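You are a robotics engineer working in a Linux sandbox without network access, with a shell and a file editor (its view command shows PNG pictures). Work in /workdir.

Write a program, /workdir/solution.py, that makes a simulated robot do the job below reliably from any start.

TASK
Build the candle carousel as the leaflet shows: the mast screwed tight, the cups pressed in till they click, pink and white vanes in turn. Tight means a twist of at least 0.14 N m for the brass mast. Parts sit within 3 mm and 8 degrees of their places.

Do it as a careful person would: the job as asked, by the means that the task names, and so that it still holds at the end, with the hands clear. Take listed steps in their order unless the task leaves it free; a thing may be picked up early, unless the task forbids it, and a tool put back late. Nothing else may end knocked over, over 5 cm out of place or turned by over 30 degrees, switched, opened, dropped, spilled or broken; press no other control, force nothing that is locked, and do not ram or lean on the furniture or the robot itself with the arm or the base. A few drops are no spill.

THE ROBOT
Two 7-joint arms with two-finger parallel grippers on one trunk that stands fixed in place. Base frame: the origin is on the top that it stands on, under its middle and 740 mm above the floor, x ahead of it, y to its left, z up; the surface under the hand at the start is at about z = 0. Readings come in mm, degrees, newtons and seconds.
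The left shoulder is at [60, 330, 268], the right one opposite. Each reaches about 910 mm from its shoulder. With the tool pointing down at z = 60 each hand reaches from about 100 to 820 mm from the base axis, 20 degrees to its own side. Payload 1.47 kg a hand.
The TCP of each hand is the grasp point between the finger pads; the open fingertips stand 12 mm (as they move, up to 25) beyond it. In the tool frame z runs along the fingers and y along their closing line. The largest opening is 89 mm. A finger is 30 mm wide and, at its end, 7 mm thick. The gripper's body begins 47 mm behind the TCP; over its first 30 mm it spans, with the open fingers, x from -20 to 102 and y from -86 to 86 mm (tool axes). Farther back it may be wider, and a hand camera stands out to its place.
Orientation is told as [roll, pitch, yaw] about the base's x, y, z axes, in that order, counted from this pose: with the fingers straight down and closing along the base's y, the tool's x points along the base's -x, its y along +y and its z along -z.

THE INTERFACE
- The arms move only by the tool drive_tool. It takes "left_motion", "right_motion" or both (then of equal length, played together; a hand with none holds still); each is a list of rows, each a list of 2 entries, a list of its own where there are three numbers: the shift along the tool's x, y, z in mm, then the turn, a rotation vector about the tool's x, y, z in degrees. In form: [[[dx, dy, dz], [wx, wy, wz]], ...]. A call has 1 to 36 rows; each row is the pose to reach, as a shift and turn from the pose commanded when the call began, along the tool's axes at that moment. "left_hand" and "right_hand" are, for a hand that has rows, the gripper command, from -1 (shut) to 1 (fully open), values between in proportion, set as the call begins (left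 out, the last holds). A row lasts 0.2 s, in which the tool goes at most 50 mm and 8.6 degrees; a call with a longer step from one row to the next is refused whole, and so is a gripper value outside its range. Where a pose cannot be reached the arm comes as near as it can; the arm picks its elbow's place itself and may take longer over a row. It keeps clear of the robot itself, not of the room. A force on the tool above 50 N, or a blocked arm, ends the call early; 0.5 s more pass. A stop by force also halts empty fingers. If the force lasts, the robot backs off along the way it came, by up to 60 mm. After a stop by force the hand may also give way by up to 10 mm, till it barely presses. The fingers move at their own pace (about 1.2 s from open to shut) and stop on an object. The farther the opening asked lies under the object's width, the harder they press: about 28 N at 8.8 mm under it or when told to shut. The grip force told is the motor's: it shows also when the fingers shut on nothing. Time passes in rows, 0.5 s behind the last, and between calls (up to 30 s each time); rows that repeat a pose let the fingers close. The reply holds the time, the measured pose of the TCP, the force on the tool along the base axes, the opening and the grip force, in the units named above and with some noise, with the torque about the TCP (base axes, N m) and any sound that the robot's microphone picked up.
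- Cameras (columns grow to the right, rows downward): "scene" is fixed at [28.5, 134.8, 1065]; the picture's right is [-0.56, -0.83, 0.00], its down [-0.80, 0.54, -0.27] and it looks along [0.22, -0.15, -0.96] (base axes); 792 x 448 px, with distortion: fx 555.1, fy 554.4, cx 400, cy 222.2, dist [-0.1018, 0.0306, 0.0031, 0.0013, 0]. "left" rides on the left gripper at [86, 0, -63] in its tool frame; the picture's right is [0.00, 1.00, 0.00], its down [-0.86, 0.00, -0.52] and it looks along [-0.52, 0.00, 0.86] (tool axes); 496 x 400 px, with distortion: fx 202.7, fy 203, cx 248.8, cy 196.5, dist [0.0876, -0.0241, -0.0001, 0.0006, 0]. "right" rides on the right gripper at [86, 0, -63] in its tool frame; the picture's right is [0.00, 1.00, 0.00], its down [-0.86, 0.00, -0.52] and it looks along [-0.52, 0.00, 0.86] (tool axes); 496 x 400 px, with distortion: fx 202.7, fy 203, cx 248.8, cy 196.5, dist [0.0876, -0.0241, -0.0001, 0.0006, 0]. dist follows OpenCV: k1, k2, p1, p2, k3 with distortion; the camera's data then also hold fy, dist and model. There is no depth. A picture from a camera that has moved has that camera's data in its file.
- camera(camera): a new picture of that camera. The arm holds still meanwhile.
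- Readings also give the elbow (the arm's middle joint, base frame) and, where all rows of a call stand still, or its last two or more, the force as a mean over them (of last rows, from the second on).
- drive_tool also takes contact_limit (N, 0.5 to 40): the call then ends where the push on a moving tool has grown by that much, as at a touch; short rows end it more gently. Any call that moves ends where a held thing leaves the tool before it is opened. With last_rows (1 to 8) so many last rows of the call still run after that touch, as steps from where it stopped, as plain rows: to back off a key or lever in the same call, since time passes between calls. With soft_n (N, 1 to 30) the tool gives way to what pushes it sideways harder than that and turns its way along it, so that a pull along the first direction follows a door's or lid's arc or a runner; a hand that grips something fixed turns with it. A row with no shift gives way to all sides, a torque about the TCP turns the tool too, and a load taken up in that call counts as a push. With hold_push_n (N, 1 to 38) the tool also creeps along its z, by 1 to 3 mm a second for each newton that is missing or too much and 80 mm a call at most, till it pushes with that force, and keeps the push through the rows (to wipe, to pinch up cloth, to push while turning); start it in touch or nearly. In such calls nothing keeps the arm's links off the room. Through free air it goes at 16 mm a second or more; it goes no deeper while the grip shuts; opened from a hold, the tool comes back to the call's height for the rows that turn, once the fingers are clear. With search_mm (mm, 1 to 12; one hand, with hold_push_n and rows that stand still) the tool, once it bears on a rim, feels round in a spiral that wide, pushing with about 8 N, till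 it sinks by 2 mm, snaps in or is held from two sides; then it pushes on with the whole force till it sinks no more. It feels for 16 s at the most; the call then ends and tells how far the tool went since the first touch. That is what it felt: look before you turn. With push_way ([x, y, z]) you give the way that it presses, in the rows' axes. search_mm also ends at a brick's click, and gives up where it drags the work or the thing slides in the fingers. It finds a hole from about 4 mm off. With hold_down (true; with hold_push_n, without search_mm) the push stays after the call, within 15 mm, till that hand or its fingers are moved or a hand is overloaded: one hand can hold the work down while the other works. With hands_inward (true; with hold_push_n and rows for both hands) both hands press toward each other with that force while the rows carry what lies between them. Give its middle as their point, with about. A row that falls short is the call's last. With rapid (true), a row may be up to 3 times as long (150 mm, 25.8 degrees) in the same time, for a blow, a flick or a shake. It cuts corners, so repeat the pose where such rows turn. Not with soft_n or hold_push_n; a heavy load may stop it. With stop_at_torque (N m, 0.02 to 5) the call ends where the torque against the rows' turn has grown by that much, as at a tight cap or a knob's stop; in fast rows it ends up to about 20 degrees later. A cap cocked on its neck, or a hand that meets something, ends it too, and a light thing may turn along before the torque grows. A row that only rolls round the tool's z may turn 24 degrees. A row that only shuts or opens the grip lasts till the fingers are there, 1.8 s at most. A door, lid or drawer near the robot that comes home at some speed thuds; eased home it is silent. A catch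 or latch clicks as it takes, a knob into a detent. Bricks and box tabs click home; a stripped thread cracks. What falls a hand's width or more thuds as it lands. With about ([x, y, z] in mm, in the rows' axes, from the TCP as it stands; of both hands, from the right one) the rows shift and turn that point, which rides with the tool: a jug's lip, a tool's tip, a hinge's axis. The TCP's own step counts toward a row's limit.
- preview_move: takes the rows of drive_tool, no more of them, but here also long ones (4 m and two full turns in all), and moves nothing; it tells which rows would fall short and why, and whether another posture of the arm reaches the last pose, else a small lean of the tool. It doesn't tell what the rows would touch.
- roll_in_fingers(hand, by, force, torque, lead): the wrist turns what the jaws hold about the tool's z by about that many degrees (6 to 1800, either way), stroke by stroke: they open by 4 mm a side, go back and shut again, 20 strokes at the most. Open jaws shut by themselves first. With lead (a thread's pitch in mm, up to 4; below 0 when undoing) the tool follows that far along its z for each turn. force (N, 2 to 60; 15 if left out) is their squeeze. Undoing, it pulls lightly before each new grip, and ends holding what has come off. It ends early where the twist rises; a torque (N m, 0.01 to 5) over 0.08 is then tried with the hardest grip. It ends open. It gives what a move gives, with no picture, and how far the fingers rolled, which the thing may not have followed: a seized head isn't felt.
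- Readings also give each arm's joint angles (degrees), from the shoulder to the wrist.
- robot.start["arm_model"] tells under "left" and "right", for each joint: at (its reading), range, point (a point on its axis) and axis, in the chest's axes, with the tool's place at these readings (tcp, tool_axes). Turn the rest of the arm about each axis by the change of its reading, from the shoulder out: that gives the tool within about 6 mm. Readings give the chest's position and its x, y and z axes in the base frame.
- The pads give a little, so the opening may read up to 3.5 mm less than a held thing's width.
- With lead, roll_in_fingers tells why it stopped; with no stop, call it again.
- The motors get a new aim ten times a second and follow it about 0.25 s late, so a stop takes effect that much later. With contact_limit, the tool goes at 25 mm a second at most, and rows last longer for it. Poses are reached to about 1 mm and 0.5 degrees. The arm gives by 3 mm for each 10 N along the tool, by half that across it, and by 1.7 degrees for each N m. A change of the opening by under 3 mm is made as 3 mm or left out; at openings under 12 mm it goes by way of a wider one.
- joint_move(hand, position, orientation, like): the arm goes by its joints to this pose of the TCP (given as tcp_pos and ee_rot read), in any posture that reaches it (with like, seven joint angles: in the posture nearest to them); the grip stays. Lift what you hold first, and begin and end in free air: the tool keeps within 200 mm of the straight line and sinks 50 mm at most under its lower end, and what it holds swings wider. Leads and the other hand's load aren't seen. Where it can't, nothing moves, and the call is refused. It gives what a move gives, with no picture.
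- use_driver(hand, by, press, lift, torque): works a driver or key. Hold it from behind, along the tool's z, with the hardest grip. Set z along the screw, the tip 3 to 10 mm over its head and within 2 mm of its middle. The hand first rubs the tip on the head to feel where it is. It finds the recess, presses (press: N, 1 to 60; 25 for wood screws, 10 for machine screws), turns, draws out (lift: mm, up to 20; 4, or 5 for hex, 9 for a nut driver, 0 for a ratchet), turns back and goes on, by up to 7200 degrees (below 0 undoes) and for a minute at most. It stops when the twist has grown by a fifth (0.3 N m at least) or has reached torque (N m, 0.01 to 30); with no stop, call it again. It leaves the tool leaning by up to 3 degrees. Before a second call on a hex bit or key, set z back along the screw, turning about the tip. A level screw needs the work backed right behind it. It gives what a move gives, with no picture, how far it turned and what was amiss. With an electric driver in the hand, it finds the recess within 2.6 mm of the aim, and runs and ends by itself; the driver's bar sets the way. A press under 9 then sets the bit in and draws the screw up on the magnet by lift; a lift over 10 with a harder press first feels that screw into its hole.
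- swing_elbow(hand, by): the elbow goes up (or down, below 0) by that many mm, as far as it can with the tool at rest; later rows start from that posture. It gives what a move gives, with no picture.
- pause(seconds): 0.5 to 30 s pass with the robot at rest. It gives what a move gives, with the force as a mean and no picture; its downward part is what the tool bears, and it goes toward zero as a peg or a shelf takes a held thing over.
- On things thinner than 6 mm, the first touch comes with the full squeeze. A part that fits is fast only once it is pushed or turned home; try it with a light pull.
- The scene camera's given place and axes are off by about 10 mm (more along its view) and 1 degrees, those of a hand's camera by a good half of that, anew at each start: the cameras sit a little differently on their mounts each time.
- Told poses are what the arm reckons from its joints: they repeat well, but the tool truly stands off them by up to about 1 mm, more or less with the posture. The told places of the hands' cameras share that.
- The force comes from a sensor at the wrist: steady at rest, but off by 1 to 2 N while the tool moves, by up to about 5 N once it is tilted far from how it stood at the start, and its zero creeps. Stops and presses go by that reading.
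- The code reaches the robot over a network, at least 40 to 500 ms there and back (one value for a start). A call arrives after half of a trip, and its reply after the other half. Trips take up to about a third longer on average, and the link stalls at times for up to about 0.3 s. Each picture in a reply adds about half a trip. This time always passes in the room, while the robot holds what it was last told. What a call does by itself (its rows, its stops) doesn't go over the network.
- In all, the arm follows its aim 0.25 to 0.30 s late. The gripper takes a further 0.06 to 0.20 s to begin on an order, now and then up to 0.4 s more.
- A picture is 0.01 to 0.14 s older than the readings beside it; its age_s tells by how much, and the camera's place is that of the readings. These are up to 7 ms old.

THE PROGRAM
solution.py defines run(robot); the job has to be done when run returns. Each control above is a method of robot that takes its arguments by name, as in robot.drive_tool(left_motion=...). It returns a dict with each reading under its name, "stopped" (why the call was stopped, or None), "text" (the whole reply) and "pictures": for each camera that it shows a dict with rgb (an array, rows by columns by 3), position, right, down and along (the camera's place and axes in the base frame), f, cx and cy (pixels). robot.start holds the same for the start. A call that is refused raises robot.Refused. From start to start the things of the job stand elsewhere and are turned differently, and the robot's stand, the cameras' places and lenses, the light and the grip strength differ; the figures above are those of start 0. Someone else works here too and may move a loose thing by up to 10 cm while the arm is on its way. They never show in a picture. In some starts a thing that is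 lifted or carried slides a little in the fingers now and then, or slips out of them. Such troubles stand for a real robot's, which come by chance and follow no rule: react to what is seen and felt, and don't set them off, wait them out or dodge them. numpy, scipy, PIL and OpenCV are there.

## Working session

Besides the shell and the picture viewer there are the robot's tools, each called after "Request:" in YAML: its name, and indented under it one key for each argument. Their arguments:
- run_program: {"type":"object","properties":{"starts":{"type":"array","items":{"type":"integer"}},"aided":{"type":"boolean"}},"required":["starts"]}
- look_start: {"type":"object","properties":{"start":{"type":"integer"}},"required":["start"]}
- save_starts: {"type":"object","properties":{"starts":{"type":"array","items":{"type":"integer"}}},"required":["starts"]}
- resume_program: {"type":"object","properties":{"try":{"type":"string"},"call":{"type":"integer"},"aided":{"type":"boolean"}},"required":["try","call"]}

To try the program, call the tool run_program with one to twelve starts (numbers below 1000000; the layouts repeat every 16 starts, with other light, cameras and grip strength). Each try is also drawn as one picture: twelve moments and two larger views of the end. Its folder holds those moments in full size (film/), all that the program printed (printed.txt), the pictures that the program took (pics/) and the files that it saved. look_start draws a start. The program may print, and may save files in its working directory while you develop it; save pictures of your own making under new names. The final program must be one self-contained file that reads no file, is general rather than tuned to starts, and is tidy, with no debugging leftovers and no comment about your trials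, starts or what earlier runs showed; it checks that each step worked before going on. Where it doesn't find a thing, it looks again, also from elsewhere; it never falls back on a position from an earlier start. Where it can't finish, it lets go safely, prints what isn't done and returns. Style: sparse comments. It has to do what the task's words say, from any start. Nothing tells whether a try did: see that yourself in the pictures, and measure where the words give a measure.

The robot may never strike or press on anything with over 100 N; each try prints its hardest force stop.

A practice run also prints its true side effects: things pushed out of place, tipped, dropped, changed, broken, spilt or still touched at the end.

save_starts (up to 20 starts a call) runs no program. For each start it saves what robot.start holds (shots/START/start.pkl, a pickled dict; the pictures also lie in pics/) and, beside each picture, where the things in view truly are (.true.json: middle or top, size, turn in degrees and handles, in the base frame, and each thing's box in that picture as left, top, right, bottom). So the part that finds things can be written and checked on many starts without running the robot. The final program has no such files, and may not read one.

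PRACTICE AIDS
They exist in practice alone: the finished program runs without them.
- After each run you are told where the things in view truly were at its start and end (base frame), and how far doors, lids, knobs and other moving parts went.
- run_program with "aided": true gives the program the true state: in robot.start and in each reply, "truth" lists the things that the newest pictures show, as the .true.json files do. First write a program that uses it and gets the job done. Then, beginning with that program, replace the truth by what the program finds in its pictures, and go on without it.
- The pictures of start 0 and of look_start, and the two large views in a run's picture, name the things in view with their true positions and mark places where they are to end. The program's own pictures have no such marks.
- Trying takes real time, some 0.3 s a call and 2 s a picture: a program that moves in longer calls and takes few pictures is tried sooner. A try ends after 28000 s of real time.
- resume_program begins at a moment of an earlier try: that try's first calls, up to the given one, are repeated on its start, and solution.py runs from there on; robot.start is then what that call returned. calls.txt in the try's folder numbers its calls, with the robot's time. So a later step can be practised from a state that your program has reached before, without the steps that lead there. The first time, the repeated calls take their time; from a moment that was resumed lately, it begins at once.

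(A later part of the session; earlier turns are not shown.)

View /workdir/v/a.png

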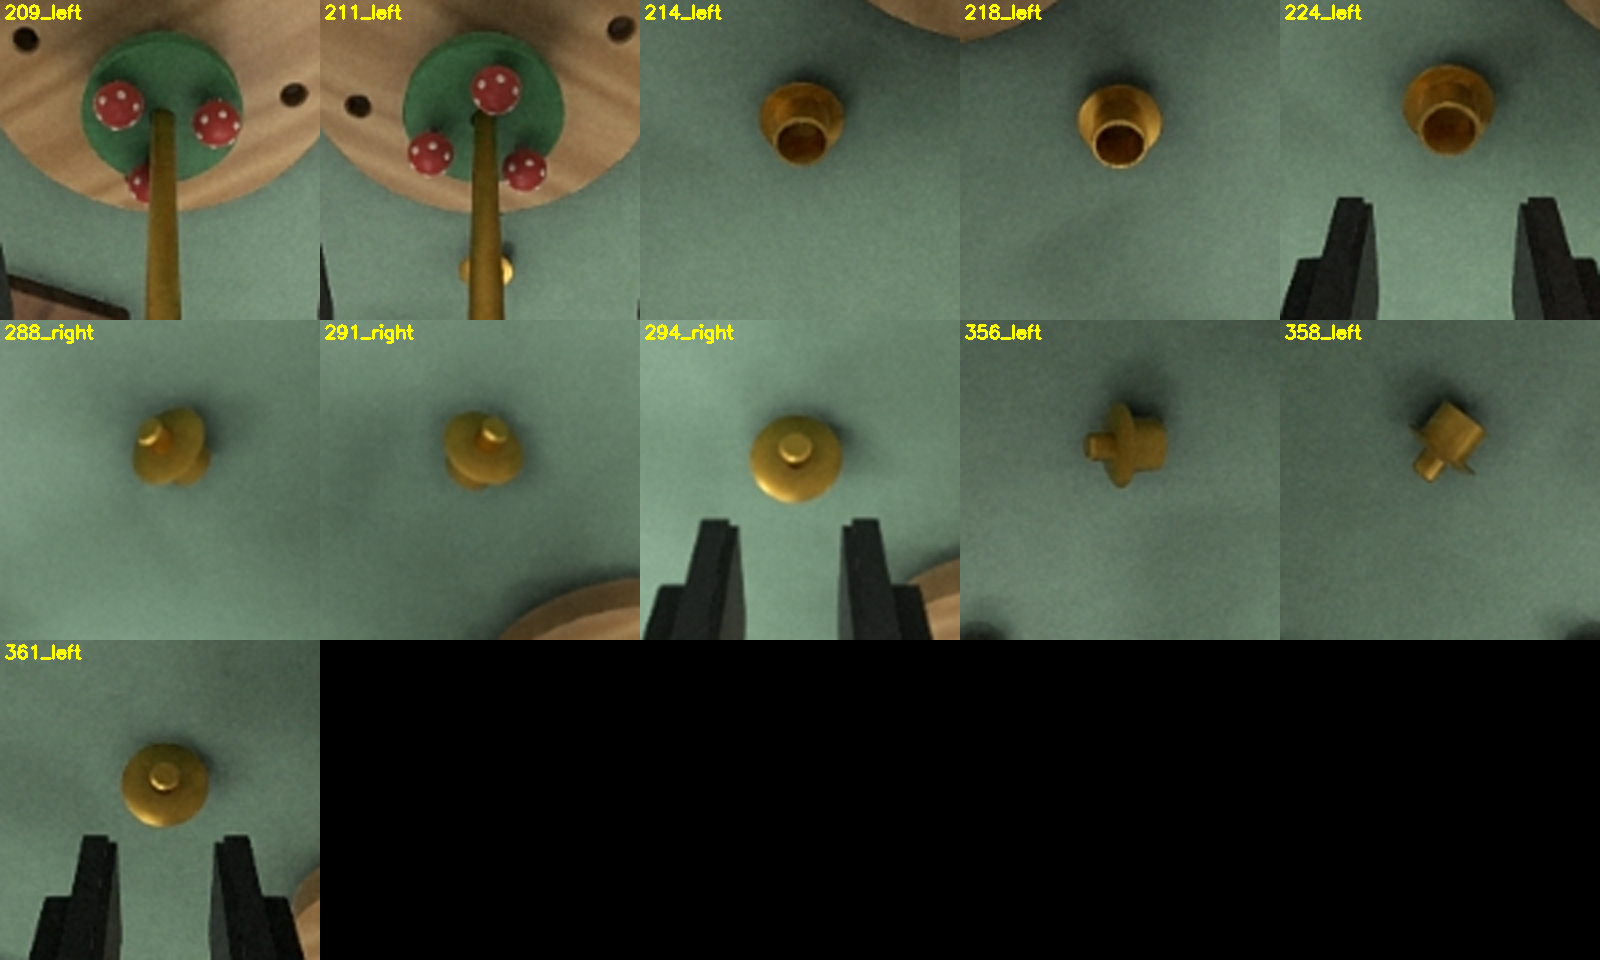

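```bash
cd /workdir && cat src/60_plan.py; grep -n "cup" -i src/20_shapes.py src/35_find.py
```

```text
# ---------------------------------------------------------------- grasps

class Grasp:
    """A tool pose in a thing's frame; with a final one the thing can be put in its place."""

    def __init__(self, point, closing, approach, width, cost, final=False, aside=0.0, family=None):
        R = frame(approach, closing)
        self.T = pose(point - R @ [aside, 0, finger_tip(width)], R)
        self.span, self.width, self.cost, self.final, self.family = width, width, cost, final, family or self
        self.opening = max(width + 11, 14)

    def rough(self, width):
        """Marks that the thing may shift as the fingers shut, down to that width."""
        self.width = width
        return self

    def narrowed(self):
        """The same grasp with the fingers less wide open, for tight places."""
        twin = copy.copy(self)
        twin.opening, twin.cost = max(self.span + 6, 13), self.cost + 5
        return twin


# Width, height at which the fingertips cross the axis, lean from the axis, and how far off their middle they cross it.
ROUND_GRIPS = {
    "mast": [(8, 98, 0, 0), (24, 6, 48, -2), (24, 10, 40, 6)],
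    "deck": [(57.4, 5.5, 41, 10), (57.4, 5.5, 50, 11), (57.4, 9, 180, 0)],
    "cup": [(19.4, 14.3, 0, 0), (19.4, 17, 25, 8), (19.4, 18.5, 48, 9), (19.4, 20, 25, -4), (19.4, 21, 36, -9),
            (9.4, 8, 180, 0), (9.4, 4.5, 130, -8)],
    "candle": [(13, 43, 0, 0), (13, 43, 25, 0), (13, 35, 48, -7.5), (13, 28, 132, 7.5)],
    "hub": [(16, 46, 0, 0), (16, 48, 25, 7), (16, 20, 180, 0), (16, 18, 155, -7)],
}


def round_grasps(kind):
    found = []
    for rank, (width, height, lean, aside) in enumerate(ROUND_GRIPS[kind]):
        final = lean < 90 and (kind != "cup" or aside >= 0)  # a cup is pressed in by its dish
        for side in (1, -1):
            family = None
            for yaw in range(0, 360, 15 if lean < 90 else 30):
                R = rot(EZ, yaw) @ rot(EY, lean)
                cost = 4 * bool(rank) + (lean > 0 and side > 0)
                found.append(Grasp(height * EZ, side * R[:, 1], -R[:, 2], width, cost, final, -side * aside, family))
                family = found[-1].family
    return found


def lattice(*spans):
    return np.array(list(itertools.product(*(np.arange(a + 0.5, b) if b > a else [a] for a, b in spans))))


def face_grasps(normal, width, face, reaches, cost):
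    """Grasps on two faces of a vane that leave the top of its block to the other hand."""
    keep_out = np.concatenate([SHAPES[VANES[0]].points, box((-16, 16), (-18, 18), (14, 70)).surface(5)])
    found = []
    for way, reach in itertools.product(range(0, 360, 18), reaches):
        R = frame(rot(normal, way) @ np.cross(normal, EX if normal[0] == 0 else EY), normal)
        across, depth, fitting = face @ R[:, 0], face @ R[:, 2], []
        for middle in np.arange(across.min() - 11, across.max() + 11, 1.5):
            under = np.abs(across - middle) < 15
            tips = depth[under].min() + reach - 0.5
            area = (under & (depth < tips)).sum()
            point = R @ [middle, face[0] @ normal, tips]
            grasp = Grasp(point, normal, R[:, 2], width, 0)
            pts = apply(inv(grasp.T), keep_out)
            if area > 28 and all(fingers(gap)[0].distance(pts, 2).min() > 1.2 for gap in (grasp.opening, width + 3)):
                fitting.append((point, area))
        for k in {0, len(fitting) // 2, len(fitting) - 1} if fitting else ():
            point, area = fitting[k]
            family = found[0].family if found else None
            found += [Grasp(point, s * normal, R[:, 2], width, cost + 100 / area, family=family) for s in (1, -1)]
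    return found


@functools.lru_cache(maxsize=None)
def vane_grasps():
    found, on_block = [], ((0, 13), (0, 15.5), (-18, 13.5), (18, 14), (0, 17.5), (-30, 15), (30, 16))
    for side, (lean, tips) in itertools.product((1, -1), on_block):
        R = rot(EY, lean)
        cost = abs(lean) / 9 + 2.5 * (side < 0) + max(tips - 15, 0) * 2
        found.append(Grasp(tips * EZ, side * EY, -R[:, 2], 12, cost, True, -side * (1.5 + 0.12 * max(lean, 0))))
    blade = apply(BLADE, lattice((22, 66), (-16, 16), (0, 0)))
    blade = blade[SHAPES[VANES[0]].distance(blade) < -0.5]
    return (found + face_grasps(EX, 12, lattice((0, 0), (-6, 6), (0, 11)), (6, 8, 10), 0)
            + face_grasps(EY, 12, lattice((-6, 6), (0, 0), (0, 11)), (7, 10), 0)
            + face_grasps(EY, 3.6, lattice((-4, 4), (0, 0), (-PEG_LENGTH, 0)), (7, 11), 1.5)
            + face_grasps(BLADE[:3, 2], 2, blade, (9, 16), 1.5))


def rim_pinches():
    """A cup's rim between the very fingertips."""
    turns = [rot(EZ, yaw) @ rot(EY, 64) for yaw in range(0, 360, 6)]
    return [Grasp(CUP_TOP * EZ, R[:, 1], -R[:, 2], 19.4, 10, aside=-2).rough(17) for R in turns]


def low_pinches(thing, heights, width):
    """Across the axis at one of these heights, with the corners of the pads just over the ground."""
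    pts, found = thing.shape.points, []
    ground = apply(thing.T, pts)[:, 2].min() + 2
    for height, yaw, pitch in itertools.product(heights, range(0, 360, 10), (-35, -20, 20, 35, 50, 62)):
        R = thing.T[:3, :3].T @ tool_down(yaw, pitch)
        point = height * EZ + 2.5 * R[:, 2]
        aside = np.sign(pitch) * min((apply(thing.T, point)[2] - ground) / math.sin(math.radians(abs(pitch))) - 15, 8)
        x, y, z = ((pts - point) @ R).T
        y = y[(np.abs(x + aside) < 15) & (z < 0)]
        if abs(aside) < 12.5 and np.ptp(y) < 2 * thing.shape.high[0] + 9:
            middle = point + R[:, 1] * (y.min() + y.max()) / 2
            found.append(Grasp(middle, R[:, 1], R[:, 2], np.ptp(y), 12, aside=aside).rough(width))
    return found


@functools.lru_cache(maxsize=None)
def vane_pinches():
    """Across the blade or the block; the pads may roll the vane till they meet on its blade."""
    pts, found = SHAPES[VANES[0]].points, []
    for roll, lean, along in itertools.product(range(0, 360, 15), (0, -20, 20, -40, 40), (-8, 40, 52, 64)):
        closing = rot(EX, roll) @ EY
        R = frame(rot(closing, lean) @ np.cross(closing, EX), closing)
        local = (pts - apply(BLADE, along * EX)) @ R
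        local, family = local[np.abs(local[:, 0]) < 15], None
        low, high = local.min(0), local.max(0)
        for short, side in itertools.product((0, 2.5, 5, 9), (1, -1)):
            tips = high[2] - short
            sides = [local[np.abs(local[:, 1] - y) < 2, 2].min() for y in (low[1], high[1])]
            if tips > min(sides) + 1 and tips > max(sides) - 0.3 * (max(sides) - min(sides)):
                point = apply(BLADE, along * EX) + R @ [0, (low[1] + high[1]) / 2, tips]
                cost = 10 + max(max(sides) + 2 - tips, 0)
                found.append(Grasp(point, side * closing, R[:, 2], high[1] - low[1], cost, family=family).rough(2))
                family = found[-1].family
    return found


def pinches(thing):
    """Rough grasps that only serve to carry a thing out of a tight place."""
    if thing.kind == "cup":
        return rim_pinches() + low_pinches(thing, (12, 20), 9.4)
    if thing.kind == "candle":
        return low_pinches(thing, (6, 13, 22, 44, 52, 59), 13)
    return vane_pinches() if thing.kind in VANES else []


@functools.lru_cache(maxsize=None)
def grasps(kind):
    return sorted(vane_grasps() if kind in VANES else round_grasps(kind), key=lambda g: g.cost)


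# How far a part goes in past the rim, how much of that may be left when it first meets its seat, its play, the push that
# slides it over a chamfer, the push that seats it, and how far the fingers open to leave it.
Fitting = collections.namedtuple("Fitting", "entry left play coax push release")
FITTINGS = {
    "mast": Fitting(11, 7.4, 1.0, 6, 0, 8),
    "deck": Fitting(130, 20, 2.0, 5, 3, 10),
    "cup": Fitting(9.1, 5.4, 0.9, 10, 26, 9),
    "candle": Fitting(13.5, 6.7, 1.3, 6, 6, 9),
    "hub": Fitting(24, 10, 2.0, 5, 3, 12),
    **dict.fromkeys(VANES, Fitting(13.5, 6.5, 1.8, 4, 2, 4.5)),
}


class Plan:
    """Ways to get one thing from where it lies into one of these poses."""

    def __init__(self, arms, thing, goals):
        self.arms, self.thing, self.goals = arms, thing, goals
        self.grasps = grasps(thing.kind)
        self.best_put = functools.lru_cache(maxsize=None)(lambda arm, g: self.put(arm, g.T, g.width))
        self.suits = functools.lru_cache(maxsize=None)(self.hands_fit)

    def drags(self):
        """Shifts along the ground after which no mounted part hangs over the thing."""
        def lifts(d):
            return all(clearance(mounted, pts + d + h * EZ, 5).min() > -0.5 for h in range(14, 75, 6))
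        mounted = [t for t in self.arms[0].room.things if t.host]
        pts = apply(self.thing.T, self.thing.shape.points)
        return [] if lifts(0) else list(filter(lifts, self.slides(self.thing.centre)))

    def picks(self, arm, among, extra=()):
        """Ways to take the thing; the goal of each is the drag that comes before the lift."""
        def leaves(d):
            lift = [shifted(T, d + h * EZ) for h in (0, 20, 45, 70)]
            return arm.least_slack(others, lift + [shifted(T, d / 2)], grasp.width) > -1
        solids, others, choices = [*arm.scenery(), *extra], [*arm.scenery([self.thing]), *extra], []
        for grasp in among:
            T = self.thing.T @ grasp.T
            tilt = angle_between(T[:3, 2], -EZ)
            drags = sorted(self.drags, key=lambda d: np.dot(unit(d), T[:3, 2]))[:4] or [0 * EZ]
            for drag in itertools.islice(filter(leaves, drags), int(tilt < 66)):
                for way in (grasp, grasp.narrowed()):
                    slack = arm.least_slack(solids, [backed(T, d) for d in (0, 14, 32, 60)], way.opening)
                    if slack > -1:
                        cost = way.cost + (tilt / 30) ** 2 + max(5 - slack, 0) * 0.6 + 6 * (slack < 0)
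                        choices.append(Choice(cost, T, way, drag))
                    if slack > 0:
                        break
        exits = (lambda T: backed(T, 60), lambda T: shifted(backed(T, 60), 80 * EZ))
        return list(itertools.islice(arm.reachable(choices, others, *exits), 40))

    def hemmed_in(self, *extra):
        """Whether the thing offers no grasp, with these solids added to the room."""
        return not any(self.picks(arm, self.grasps, extra) for arm in self.arms)

    def frees(self, shift):
        """Whether the thing would offer a grasp after that shift."""
        before, self.thing.T = self.thing.T, shifted(self.thing.T, shift)
        hemmed = Plan(self.arms, self.thing, []).hemmed_in()
        self.thing.T = before
        return not hemmed

    def put(self, arm, grip, width, need=-0.5):
        """The best way to put the thing in its place when it is held so."""
        fitting, choices = FITTINGS[self.thing.kind], []
        solids = arm.scenery([self.thing])
        waiting = [t for t in arm.room.loose(*VANES) if t is not self.thing and self.thing.kind in VANES]
        for goal in self.goals:
            T = goal @ grip
            way = [T, backed(T, 20), backed(T, 50)] + [shifted(T, h * EZ) for h in np.arange(20, fitting.entry + 45, 25)]
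            slack = arm.least_slack(solids, way, width + fitting.release)
            if slack > need:
                shade = sum(4 * ramp(norm((apply(goal, 45 * EX) - t.centre)[:2]), 130, 50) for t in waiting)
                choices.append(Choice(max(6 - slack, 0) * 0.4 + shade, T, goal=goal))
        exits = (lambda T: backed(T, 60), lambda T: shifted(T, (fitting.entry + 60) * EZ))
        return next(arm.reachable(choices, solids, *exits), None)

    def hands_fit(self, giver, first, second):
        """Whether the other hand can come in for the second grasp, and the giver leave the first."""
        taker = giver.partner
        for out, back in ((0, 0), (0, 25), (25, 0), (0, 60), (60, 0), (0, 110), (110, 0)):
            solids = giver.hand_solids(backed(first.T, out), first.opening if out else first.width)
            pts, need = taker.cloud(round(second.width if out else second.opening))
            if (clearance(solids, apply(backed(second.T, back), pts), 12) < 1.6 * need + 1).any():
                return False
        return True

    def onward(self, arm, grasp, twice=True):
        """The cost of going on from this grasp, and the other hand's grasp if the thing has to be passed."""
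        if not self.goals:
            return 0, None
        put = grasp.final and self.best_put(arm, grasp.family)
        if put:
            return put.cost, None
        for final in (True, False) if twice and self.thing.kind in VANES else (True,):
            usable = arm.partner if final else arm
            if any(self.best_put(usable, g.family) for g in self.grasps if g.final):
                for second in self.grasps:
                    useful = second.final == final and (not final or self.best_put(usable, second.family))
                    if useful and self.suits(arm, grasp, second):
                        cost = self.onward(arm.partner, second, False)[0]
                        if cost < math.inf:
                            return cost + 6 + second.cost, second
        return math.inf, None

    def best_pick(self, shun=()):
        best = Choice(math.inf, None)
        for among in ([g for g in self.grasps if g.cost < 4], [g for g in self.grasps if g.cost >= 4]):
            picks = [c for arm in self.arms for c in self.picks(arm, among)] if best.cost > 9 else []
            for pick in sorted(picks, key=lambda c: c.cost):
                cost = pick.cost + 5 * shun.count((pick.arm, pick.grasp.family))
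                exits = (backed(pick.tool, 60), shifted(pick.tool, pick.goal + 70 * EZ))
                promising = cost + 6 * (not pick.grasp.final) < best.cost - 1
                if promising and all(pick.arm.can_leave(T, pick.posture) for T in exits):
                    cost += min(self.onward(pick.arm, pick.grasp)[0], 30)
                    best = min(best, pick._replace(cost=cost), key=lambda c: c.cost)
        return best if best.arm else None

    def best_pinch(self, shun=()):
        picks = [c for arm in self.arms for c in self.picks(arm, pinches(self.thing))]
        picks.sort(key=lambda c: c.cost + 5 * shun.count((c.arm, c.grasp.family)))
        return next((c for c in picks if c.arm.can_leave(backed(c.tool, 60), c.posture)), None)

    def slides(self, spot):
        """Shifts that take the thing along the table, the one that leaves most room around that spot first."""
        room, others = self.arms[0].room, self.arms[0].obstacles([self.thing], [arm.column for arm in self.arms])
        pts = apply(self.thing.T, self.thing.shape.points) + 2 * EZ
        profile = ((14, -5), (28, -5), (40, 15), (60, 70), (100, 110), (35, 190), (75, 190))
        funnel = spot + np.concatenate([ring(r, z) for r, z in profile])
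        least = min(room.clearance(others, pts, 5).min(), 1) - 1.5
        shifts = [size * heading(a) for size in (30, 55) for a in range(0, 360, 20)]
        shifts = [d for d in shifts if all(room.clearance(others, pts + s * d, 5).min() > least for s in np.arange(1, 9) / 8)]
        return sorted(shifts, key=lambda d: ramp(room.clearance(others, funnel + d, 5), 4, 0).sum())

    def best_slide(self, tried=()):
        """Where the shut fingertips touch down, behind the thing or else on it; the goal is their stroke and its lift."""
        thing, hand = self.thing, self.arms[0]
        body = apply(thing.T, thing.shape.pieces[0].vertices if thing.kind in VANES else thing.shape.points)
        spot = np.append(body.mean(0)[:2], body[:, 2].max())
        edges = [(0, x) for x in (0, -10, 10)] + [(s * pitch, s * 15) for pitch in (20, 40, 58) for s in (1, -1)]
        poses = [pose(spot, tool_down(yaw, pitch)) @ pose([-x, 0, -finger_tip(0)])
                 for pitch, x in edges for yaw in range(0, 360, 24)]
        shifts = [d for d in self.slides(spot) if all(angle_between(d, stroke) > 25 for stroke in tried)][:12]
        ways = itertools.product((True, False), [(d, self.frees(d)) for d in shifts])
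        for behind, (shift, _) in sorted(ways, key=lambda way: not way[1][1]):
            leads = [-back * unit(shift) + (level - spot[2]) * EZ for level in (0, TRAY_TOP, BASE_TOP) if level < spot[2] - 5
                     for back in (19, 26, 34, 44, 56, 78)] if behind else [0 * EZ]
            strokes = []
            for T in poses:
                free = (d for d in leads
                        if hand.least_slack([thing], [backed(shifted(T, d + 3 * EZ), k) for k in (0, 15)], 0) > behind)
                strokes += [(shifted(T, d), shift - d * [0.6, 0.6, 0] + 2 * behind * EZ) for d in itertools.islice(free, 1)]
            choice = self.best_stroke(strokes)
            if choice:
                return choice
        return None

    def best_stroke(self, strokes):
        choices = []
        for arm in self.arms:
            others, found = arm.scenery([self.thing]), []
            for T, stroke in strokes:
                way = [shifted(T, s * stroke + 2.5 * EZ) for s in np.linspace(0, 1, 6)]
                slack = arm.least_slack(others, way + [backed(way[k], d) for k in (0, -1) for d in (25, 60)], 0)
                if slack > 0 and arm.slack(others + [self.thing], shifted(T, -4 * EZ), 0) < -2:
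                    cost = (angle_between(T[:3, 2], -EZ) / 25) ** 2 + norm(stroke) / 15 - 2 * min(slack, 1.4)
                    found.append(Choice(cost, T, goal=stroke))
            choices += itertools.islice(arm.reachable(found, others, lambda T: backed(T, 80)), 6)
        choices.sort(key=lambda c: c.cost)
        return next((c for c in choices if c.arm.can_leave(backed(c.tool, 60), c.posture)), None)

    def meeting(self, giver, second):
        """Where both hands can meet in the air: the giver's choice, and the taker's at a distance."""
        taker, ways = giver.partner, (giver.grip[:3, 2], second.T[:3, 2])
        between = frame(ways[0] - ways[1], ways[0] + ways[1] + 0.01 * giver.grip[:3, 0])
        poses = [pose(place, frame(heading(yaw - 90 * giver.side), -EZ) @ rot(EZ, roll) @ between.T)
                 for place in ([430, 0, 400], [370, 70, 440], [370, -70, 440])
                 for yaw in (0, -30, 30) for roll in (0, -35, 35, -70, 70)]
        found = []
        for arm, grip in ((giver, giver.grip), (taker, second.T)):
            solids = arm.obstacles([self.thing], [])
            choices = [Choice(0, T @ grip, goal=k) for k, T in enumerate(poses)]
            found.append({c.goal: c for c in reversed(list(arm.reachable(choices, solids, lambda T: backed(T, 110))))})
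        for k in sorted(found[0].keys() & found[1].keys(), key=lambda k: found[0][k].cost + found[1][k].cost):
            give, take = found[0][k], found[1][k]
            around = giver.obstacles([self.thing], taker.solids(take.tool, second.opening, take.posture))
            roomy = taker.slack(taker.obstacles([self.thing], []), take.tool, OPEN) > 10
            if roomy and giver.slack(around, give.tool, giver.gap, give.posture) > 0:
                return give, take
        raise Trouble("the hands find no place to meet")
src/20_shapes.py:103:CUP_STEM, CUP_FLOOR, CUP_TOP = 9.0, 12.5, 26.0
src/20_shapes.py:134:    "cup": Shape([turned([(4.7, 0), (4.7, 10.5)], "brass", sides=16),
src/20_shapes.py:136:                  turned([(9.7, 12.5), (9.7, CUP_TOP)], "gilt")], [ring(7.95, CUP_TOP)], 0, 3),
src/35_find.py:6:ROUND = ("hub", "mast", "deck", "cup", "candle")
src/35_find.py:8:REVERSIBLE = ("deck", "cup")  # these also stand upside down
src/35_find.py:11:COUNTS = {"base": 1, "vane tray": 1, "candle tray": 1, "hub": 1, "mast": 1, "deck": 1, "cup": 4, "candle": 4,
```

```bash
cd /workdir && cat mk.sh; ls; cat dev*.py 2>/dev/null | head -220
```

```text
#!/bin/bash
# ./mk.sh            -> clean program;  ./mk.sh "{cfg}" -> dev build
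cd /workdir
if [ -z "$1" ]; then cat src/*.py > solution.py; else (cat src/*.py; echo "CFG = $1"; cat devrun.py) > solution.py; fi
python -c "import ast;ast.parse(open('solution.py').read())"
ba_test.py
cal.pkl
cal.py
colstat.py
dev.py
devrun.py
e1.py
e2.py
e3.py
e4.py
e5.py
e6.py
e7.py
e8.py
ed.py
ends.py
exp.py
exp_common.py
fs.py
hubs.pkl
known.pkl
m1.txt
m2.txt
m603.txt
m785.txt
mk.sh
mock.py
mont.py
moves.pkl
off.py
p1.py
p10.py
p11.py
p12.py
p13.py
p14.py
p15.py
p16.py
p17.py
p18.py
p19.py
p2.py
p3.py
p4.py
p5.py
p6.py
p7.py
p8.py
p9.py
pics
pics.py
prof.out
rect.py
runs
shapefit.py
shots
show.py
sk.sh
solution.py
src
src_037
src_039
src_042
src_049
src_053
src_055
src_057
src_062
src_066
start0
t1.py
t10.py
t100.py
t100_603.py
t100_785.py
t11.py
t12.py
t13.py
t14.py
t15.py
t16.py
t17.py
t18.py
t19.py
t2.py
t20.py
t21.py
t22.py
t23.py
t24.py
t3.py
t30.py
t31.py
t32.py
t33.py
t34.py
t35.py
t36.py
t37.py
t4.py
t40.py
t41.py
t42.py
t43.py
t44.py
t45.py
t46.py
t47.py
t48.py
t49.py
t5.py
t50.py
t51.py
t52.py
t53.py
t54.py
t55.py
t56.py
t57.py
t58.py
t59.py
t6.py
t60.py
t61.py
t62.py
t63.py
t64.py
t65.py
t66.py
t67.py
t68.py
t69.py
t7.py
t70.py
t71.py
t72.py
t73.py
t74.py
t75.py
t76.py
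t77.py
t78.py
t79.py
t8.py
t80.py
t81.py
t82.py
t83.py
t9.py
t90.py
t91.py
t92.py
t93.py
t94.py
t95.py
t96.py
t97.py
t98.py
t99.py
tab.py
tidy.py
tr.sh
v
why.py


# ---------------------------------------------------------------- DEV
import pickle, time
class Spy:
    def __init__(self, robot):
        self.robot, self.start, self.Refused, self.log = robot, robot.start, robot.Refused, []
        self.f = open('trace.txt', 'w')
    def note(self, *a):
        print(*a, file=self.f, flush=True)
    def __getattr__(self, name):
        fn = getattr(self.robot, name)
        def call(**kw):
            short = {k: (v if not k.endswith('motion') else (len(v), np.round(v[-1], 1).tolist())) for k, v in kw.items()}
            try:
                r = fn(**kw)
            except self.Refused as e:
                self.note('#', len(self.log), name, short, 'REFUSED', e); raise
            self.log.append((name, kw, r))
            hs = [h for h in HANDS if h + '_motion' in kw or kw.get('hand') == h] or (HANDS if name == 'pause' else [])
            extra = [l for l in r.get('text', '').split('\n') if not l.startswith(('left_', 'right_', 'chest', 'time_s', 'left joints', 'right joints', 'taken'))]
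            self.note('#', len(self.log), name, short, 't', r.get('time_s'), *[(r[h + '_tcp_pos'], r[h + '_ee_rot'], 'F', r[h + '_wrist_force'], 'M', r[h + '_torque'], 'gap', r[h + '_finger_gap'], r[h + '_grasp_force'], 'q', [round(a) for a in r[h + '_joint angles']]) for h in hs if h + '_tcp_pos' in r], extra)
            return r
        return call
    def save(self):
        pickle.dump({'start': self.start, 'log': self.log}, open('log.pkl', 'wb'))


# ---------------------------------------------------------------- DEV
import pickle, time, traceback, os
np.set_printoptions(suppress=True, precision=1, linewidth=250)
class Spy:
    def __init__(self, robot):
        self.robot, self.start, self.Refused, self.log = robot, robot.start, robot.Refused, []
        self.f = open('trace.txt', 'w'); self.truth = None; self.n = CFG.get('call', 0); self.pics = 0
        self.drops = self.busy = 0; self.rng = np.random.default_rng(int(abs(sum(robot.start['right_tcp_pos'])) * 10) + int(robot.start['pictures']['left']['rgb'].sum()) % 1000 if 'left' in (robot.start.get('pictures') or {}) else 1)
    def note(self, *a):
        print(*a, file=self.f, flush=True)
    def __getattr__(self, name):
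        fn = getattr(self.robot, name)
        def call(**kw):
            try:
                r = fn(**kw)
            except self.Refused as e:
                self.note('#', self.n, name, 'REFUSED', e); raise
            self.n += 1
            lite = {k: v for k, v in r.items() if k not in ('text',)}
            if r.get('pictures'):
                lite['pictures'] = {h: {**p, 'rgb': None} for h, p in r['pictures'].items()}; self.pics += 1
            self.log.append((name, {k: v for k, v in kw.items() if not k.endswith('motion')}, lite))
            if name == 'camera':
                self.truth = r.get('truth'); self.note('#', self.n, 'cam', kw['camera'][0], self.pics - 1); return r
            h = [h for h in HANDS if h + '_motion' in kw or kw.get('hand') == h][0]
            opts = ' '.join('%s=%s' % (k[:7], round(v, 2)) for k, v in kw.items() if isinstance(v, (int, float)))
            extra = [l[:75] for l in r.get('text', '').split('\n') if l.strip() and not l.startswith(('left_', 'right_', 'chest', 'time_s', 'left joints', 'right joints', 'taken', 'stops so', 'hardest'))]
            self.note('#', self.n, h[0].upper(), name[:5], len(kw.get(h + '_motion', [])), opts, 't%.0f' % r['time_s'], np.array(r[h + '_tcp_pos']), np.round(r[h + '_ee_rot']).astype(int), 'F', np.array(r[h + '_wrist_force']), 'g', r[h + '_finger_gap'], *[e.replace('the force on the tool changed by', 'TOUCH')[:60] for e in extra])
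            arm = self.b.arms[HANDS.index(h)] if getattr(self, 'b', None) else None
            if arm and arm.held and not arm.partner.held and CFG.get('drops') and name in ('drive_tool', 'joint_move') and not r.get('stopped') \
                    and not any(k in kw for k in ('hold_push_n', h + '_hand')) and r[h + '_finger_gap'] > 1 and self.busy == 0 and self.drops < CFG.get('maxdrops', 6) \
                    and arm.held.kind.split()[-1] in CFG.get('dropkinds', 'mast deck cup candle hub vane') and self.rng.random() < CFG['drops']:
                self.drops += 1; self.busy = 1
                base = self.b.only('base'); at = (tcp_of(r, h) @ inv(arm.grip)); c = apply(at, arm.held.shape.centre)
                self.note('@@ DROP', arm.held.kind, 'at', c, 'r%.0f' % norm((c - base.centre)[:2]))
                self.drive_tool(**{h + '_motion': [STILL] * 3, h + '_hand': min(1, 2 * (r[h + '_finger_gap'] + 12) / OPEN - 1)})
                r = self.drive_tool(**{h + '_motion': [STILL] * 3, h + '_hand': -1}); self.busy = 0
            return r
        return call

def grasp_state(a):
    known = [g.T is a.grasp.T for g in grasps(a.held.kind)]
    return known.index(True) if True in known else {k: v for k, v in a.grasp.__dict__.items() if k != 'family'}

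def grasp_from(kind, s):
    if not isinstance(s, dict): return grasps(kind)[s]
    g = copy.copy(grasps(kind)[0]); g.__dict__.update(s); return g

def state_of(b):
    T = b.room.things
    return dict(things=[(t.kind, t.T, t.quality, T.index(t.host) if t.host else None, t.seat) for t in T], heights=b.room.tops[..., 0].copy(), mat=b.room.mat,
                arms=[(a.eye.fix, a.eye.cast, a.mount, a.parked, a.held and T.index(a.held), a.held and grasp_state(a), a.grip) for a in b.arms],
                surveys=b.surveys, chores=b.chores, rolled=b.rolled, stale=b.room.stale, tight=b.tight, now={k: v for k, v in b.link.now.items() if k not in ('pictures', 'text')})

def restore(b, S):
    T = b.room.things = [Thing(k[0], pose(k[1][:3, 3], Rotation.from_matrix(k[1][:3, :3]).as_matrix())) for k in S['things']]
    for t, k in zip(T, S['things']): t.quality, t.host, t.seat = k[2], None if k[3] is None else T[k[3]], k[4]
    b.room.tops = np.stack([cv2.dilate(S['heights'], disc(r)) for r in Room.SPREADS], -1); b.room.mat = S['mat']
    for a, k in zip(b.arms, S['arms']):
        a.eye.fix, a.eye.cast, a.mount, a.parked = k[:4]; a.body = hand_body(a.mount); a.cloud.cache_clear()
        if k[4]: a.held = T[k[4]]; a.grasp = grasp_from(a.held.kind, k[5]); a.grip = k[6]
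    b.surveys, b.room.stale, b.tight = S['surveys'], S['stale'], S['tight']; b.rolled = S.get('rolled', 0); b.chores = S.get('chores', 0)

def describe(x):
    if isinstance(x, Thing): return '%s@%s t%.0f y%.0f q%.2f' % (x.kind, x.centre, angle_between(x.T[:3, 2], EZ), bearing(x.T[:3, 0]), x.quality)
    if isinstance(x, Arm): return x.hand
    if isinstance(x, Grasp): return 'grasp(w%g z%s y%s)' % (x.width, np.round(x.T[:3, 2], 1), np.round(x.T[:3, 1], 1))
    if isinstance(x, Choice): return 'choice(%.1f %s %s tilt%.0f q%s)' % (x.cost, describe(x.arm), describe(x.grasp), angle_between(x.tool[:3, 2], -EZ), np.round(x.posture).astype(int))
    if isinstance(x, (str, bool, np.bool_)): return str(x)
    return ''

def watch(spy):
    states = {}
    def near_truth(t):
        c = [u for u in spy.truth or [] if t.kind.split()[-1] in u['name'].split()[-1] and norm(np.array(u['centre']) - t.centre) < 25]
        if not c: return ''
        u = min(c, key=lambda u: norm(np.array(u['centre']) - t.centre))
        return 'TRUE %s t%d y%d' % (np.array(u['centre']) - t.centre, u['tilt'], u['yaw'])
    def wrap_method(cls, name):
        fn = getattr(cls, name)
        def inner(self, *a, **k):
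            if name in ('step', 'put', 'pass_over') and cls is Builder:
                states[spy.n] = state_of(self)
            if name == 'step':
                spy.note('==== step at call', spy.n, self.steps_left()[0][0], 'cpu %.0f' % time.process_time())
                if CFG.get('until') and self.steps_left()[0][0].endswith(CFG['until']): raise KeyboardInterrupt
                CFG['steps'] = CFG.get('steps', 999) - 1
                if CFG['steps'] < 0 or spy.n > CFG.get('cap', 1900): raise KeyboardInterrupt
            quiet = name in ('track', 'study_grip', 'best_pick', 'seated', 'step')
            if not quiet: spy.note('>>', name, *[describe(x) for x in a])
            g0 = a[0].grip if name == 'study_grip' else None
            try:
                r = fn(self, *a, **k)
            except Trouble as e:
                if not getattr(e, 'told', 0): spy.note('!! TROUBLE in', name, e); e.told = 1
                raise
            if name == 'track': spy.note('   ' + name, describe(a[0]), r, near_truth(a[0]))
            if name == 'study_grip':
                D = inv(a[0].grasp.T) @ a[0].grip
                spy.note('   grip', D[:3, 3], rotvec(D[:3, :3]), 'chg %.1f/%.1f' % apart(g0, a[0].grip), 'q%.2f' % support(a[0].held, [a[1]]), near_truth(a[0].held))
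            if name == 'best_pick': spy.note('   best_pick', describe(self.thing), describe(r) if r else None)
            if name == 'survey':
                spy.note('   found', ' '.join('%s:%.2f' % (t.kind[:4], t.quality) for t in self.room.things)); states[spy.n] = state_of(self)
                if CFG.get('survey_only'): raise KeyboardInterrupt
            return r
        setattr(cls, name, inner)
    for name in ('step', 'survey', 'track', 'study_grip', 'take', 'pass_over', 'put', 'reach_mast', 'twist', 'tighten', 'recover', 'lay_down', 'slide', 'run_down', 'review', 'make_room'):
        if hasattr(Builder, name): wrap_method(Builder, name)
    wrap_method(Plan, 'best_pick')
    trv, rdy = Arm.travel, Arm.ready
    def travel(self, goal, choice=None, again=True):
        sol = self.obstacles(); lad = self.held is not None
        s0, s1 = self.slack(sol, self.tool, self.gap, self.posture, lad), self.slack(sol, goal, self.gap, None, lad)
        if min(s0, s1) < 3:
            T = self.tool if s0 < s1 else goal
            who = min(sol, key=lambda o: self.slack([o], T, self.gap, self.posture if s0 < s1 else None, lad))
            spy.note('@@ TIGHT travel start %.1f end %.1f' % (s0, s1), getattr(who, 'kind', 'other'), 'laden' * lad, 'from', traceback.extract_stack()[-2].name)
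        return trv(self, goal, choice, again)
    def ready(self, gap):
        T, n = self.tool, spy.n; rdy(self, gap)
        if apart(T, self.tool)[0] > 5: spy.note('@@ READY rose', self.tool[:3, 3] - T[:3, 3], 'from', traceback.extract_stack()[-2].name)
    Arm.travel, Arm.ready = travel, ready
    ins, snk = Builder.insert, Builder.sink
    def insert(self, arm, host, seat):
        self._g = lambda: levelled(host.T @ seat); return ins(self, arm, host, seat)
    def sink(self, arm, level, feel):
        tip = arm.held.shape.low[2] * EZ; a = apply(inv(self._g()) @ arm.aim @ inv(arm.grip), tip)
        r = snk(self, arm, level, feel); off = inv(self._g()) @ arm.held.T
        spy.note('   sink', arm.held.kind, 'aim', a[:2], 'at', apply(off, tip) - tip, 'IN' if r else 'miss', 'cam', np.round((inv(self._g()) @ arm.tool)[:2, 0])); return r
    Builder.insert, Builder.sink = insert, sink
    global in_place
    plain = in_place
    def in_place(kind, off):
        if norm(off[:3, 3]) < 6: spy.note('   in_place', kind, off[:3, 3], rotvec(off[:3, :3]), plain(kind, off))
        return plain(kind, off)
    return states

def run(robot):
    spy = Spy(robot); states = watch(spy)
    if 'try' in CFG: spy.start = pickle.load(open('/workdir/runs/%s/log.pkl' % CFG['try'], 'rb'))['start']
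    b = spy.b = Builder(spy)
    b.link.now = robot.start
    for a in b.arms: a.aim = a.tool
    try:
        if 'try' in CFG:
            restore(b, pickle.load(open('/workdir/runs/%s/states.pkl' % CFG['try'], 'rb'))[CFG['call']])
            b.rise = lambda: None
        exec(open('/workdir/' + CFG['exp']).read(), {**globals(), 'b': b, 'spy': spy}) if 'exp' in CFG else b.build()
    except KeyboardInterrupt:
        pass
    except Exception:
        spy.note(traceback.format_exc()); print(traceback.format_exc()[-500:])
    finally:
        states['end'] = state_of(b)
        start = {**spy.start, 'pictures': {h: p for h, p in spy.start['pictures'].items() if h != 'scene'}}
        pickle.dump({'start': start, 'log': spy.log, 'first': CFG.get('call', 0)}, open('log.pkl', 'wb')); pickle.dump(states, open('states.pkl', 'wb'))
        print('calls', spy.n, 'pics', spy.pics, 'cpu %.0f' % time.process_time(), 'left', len(b.steps_left()))
```

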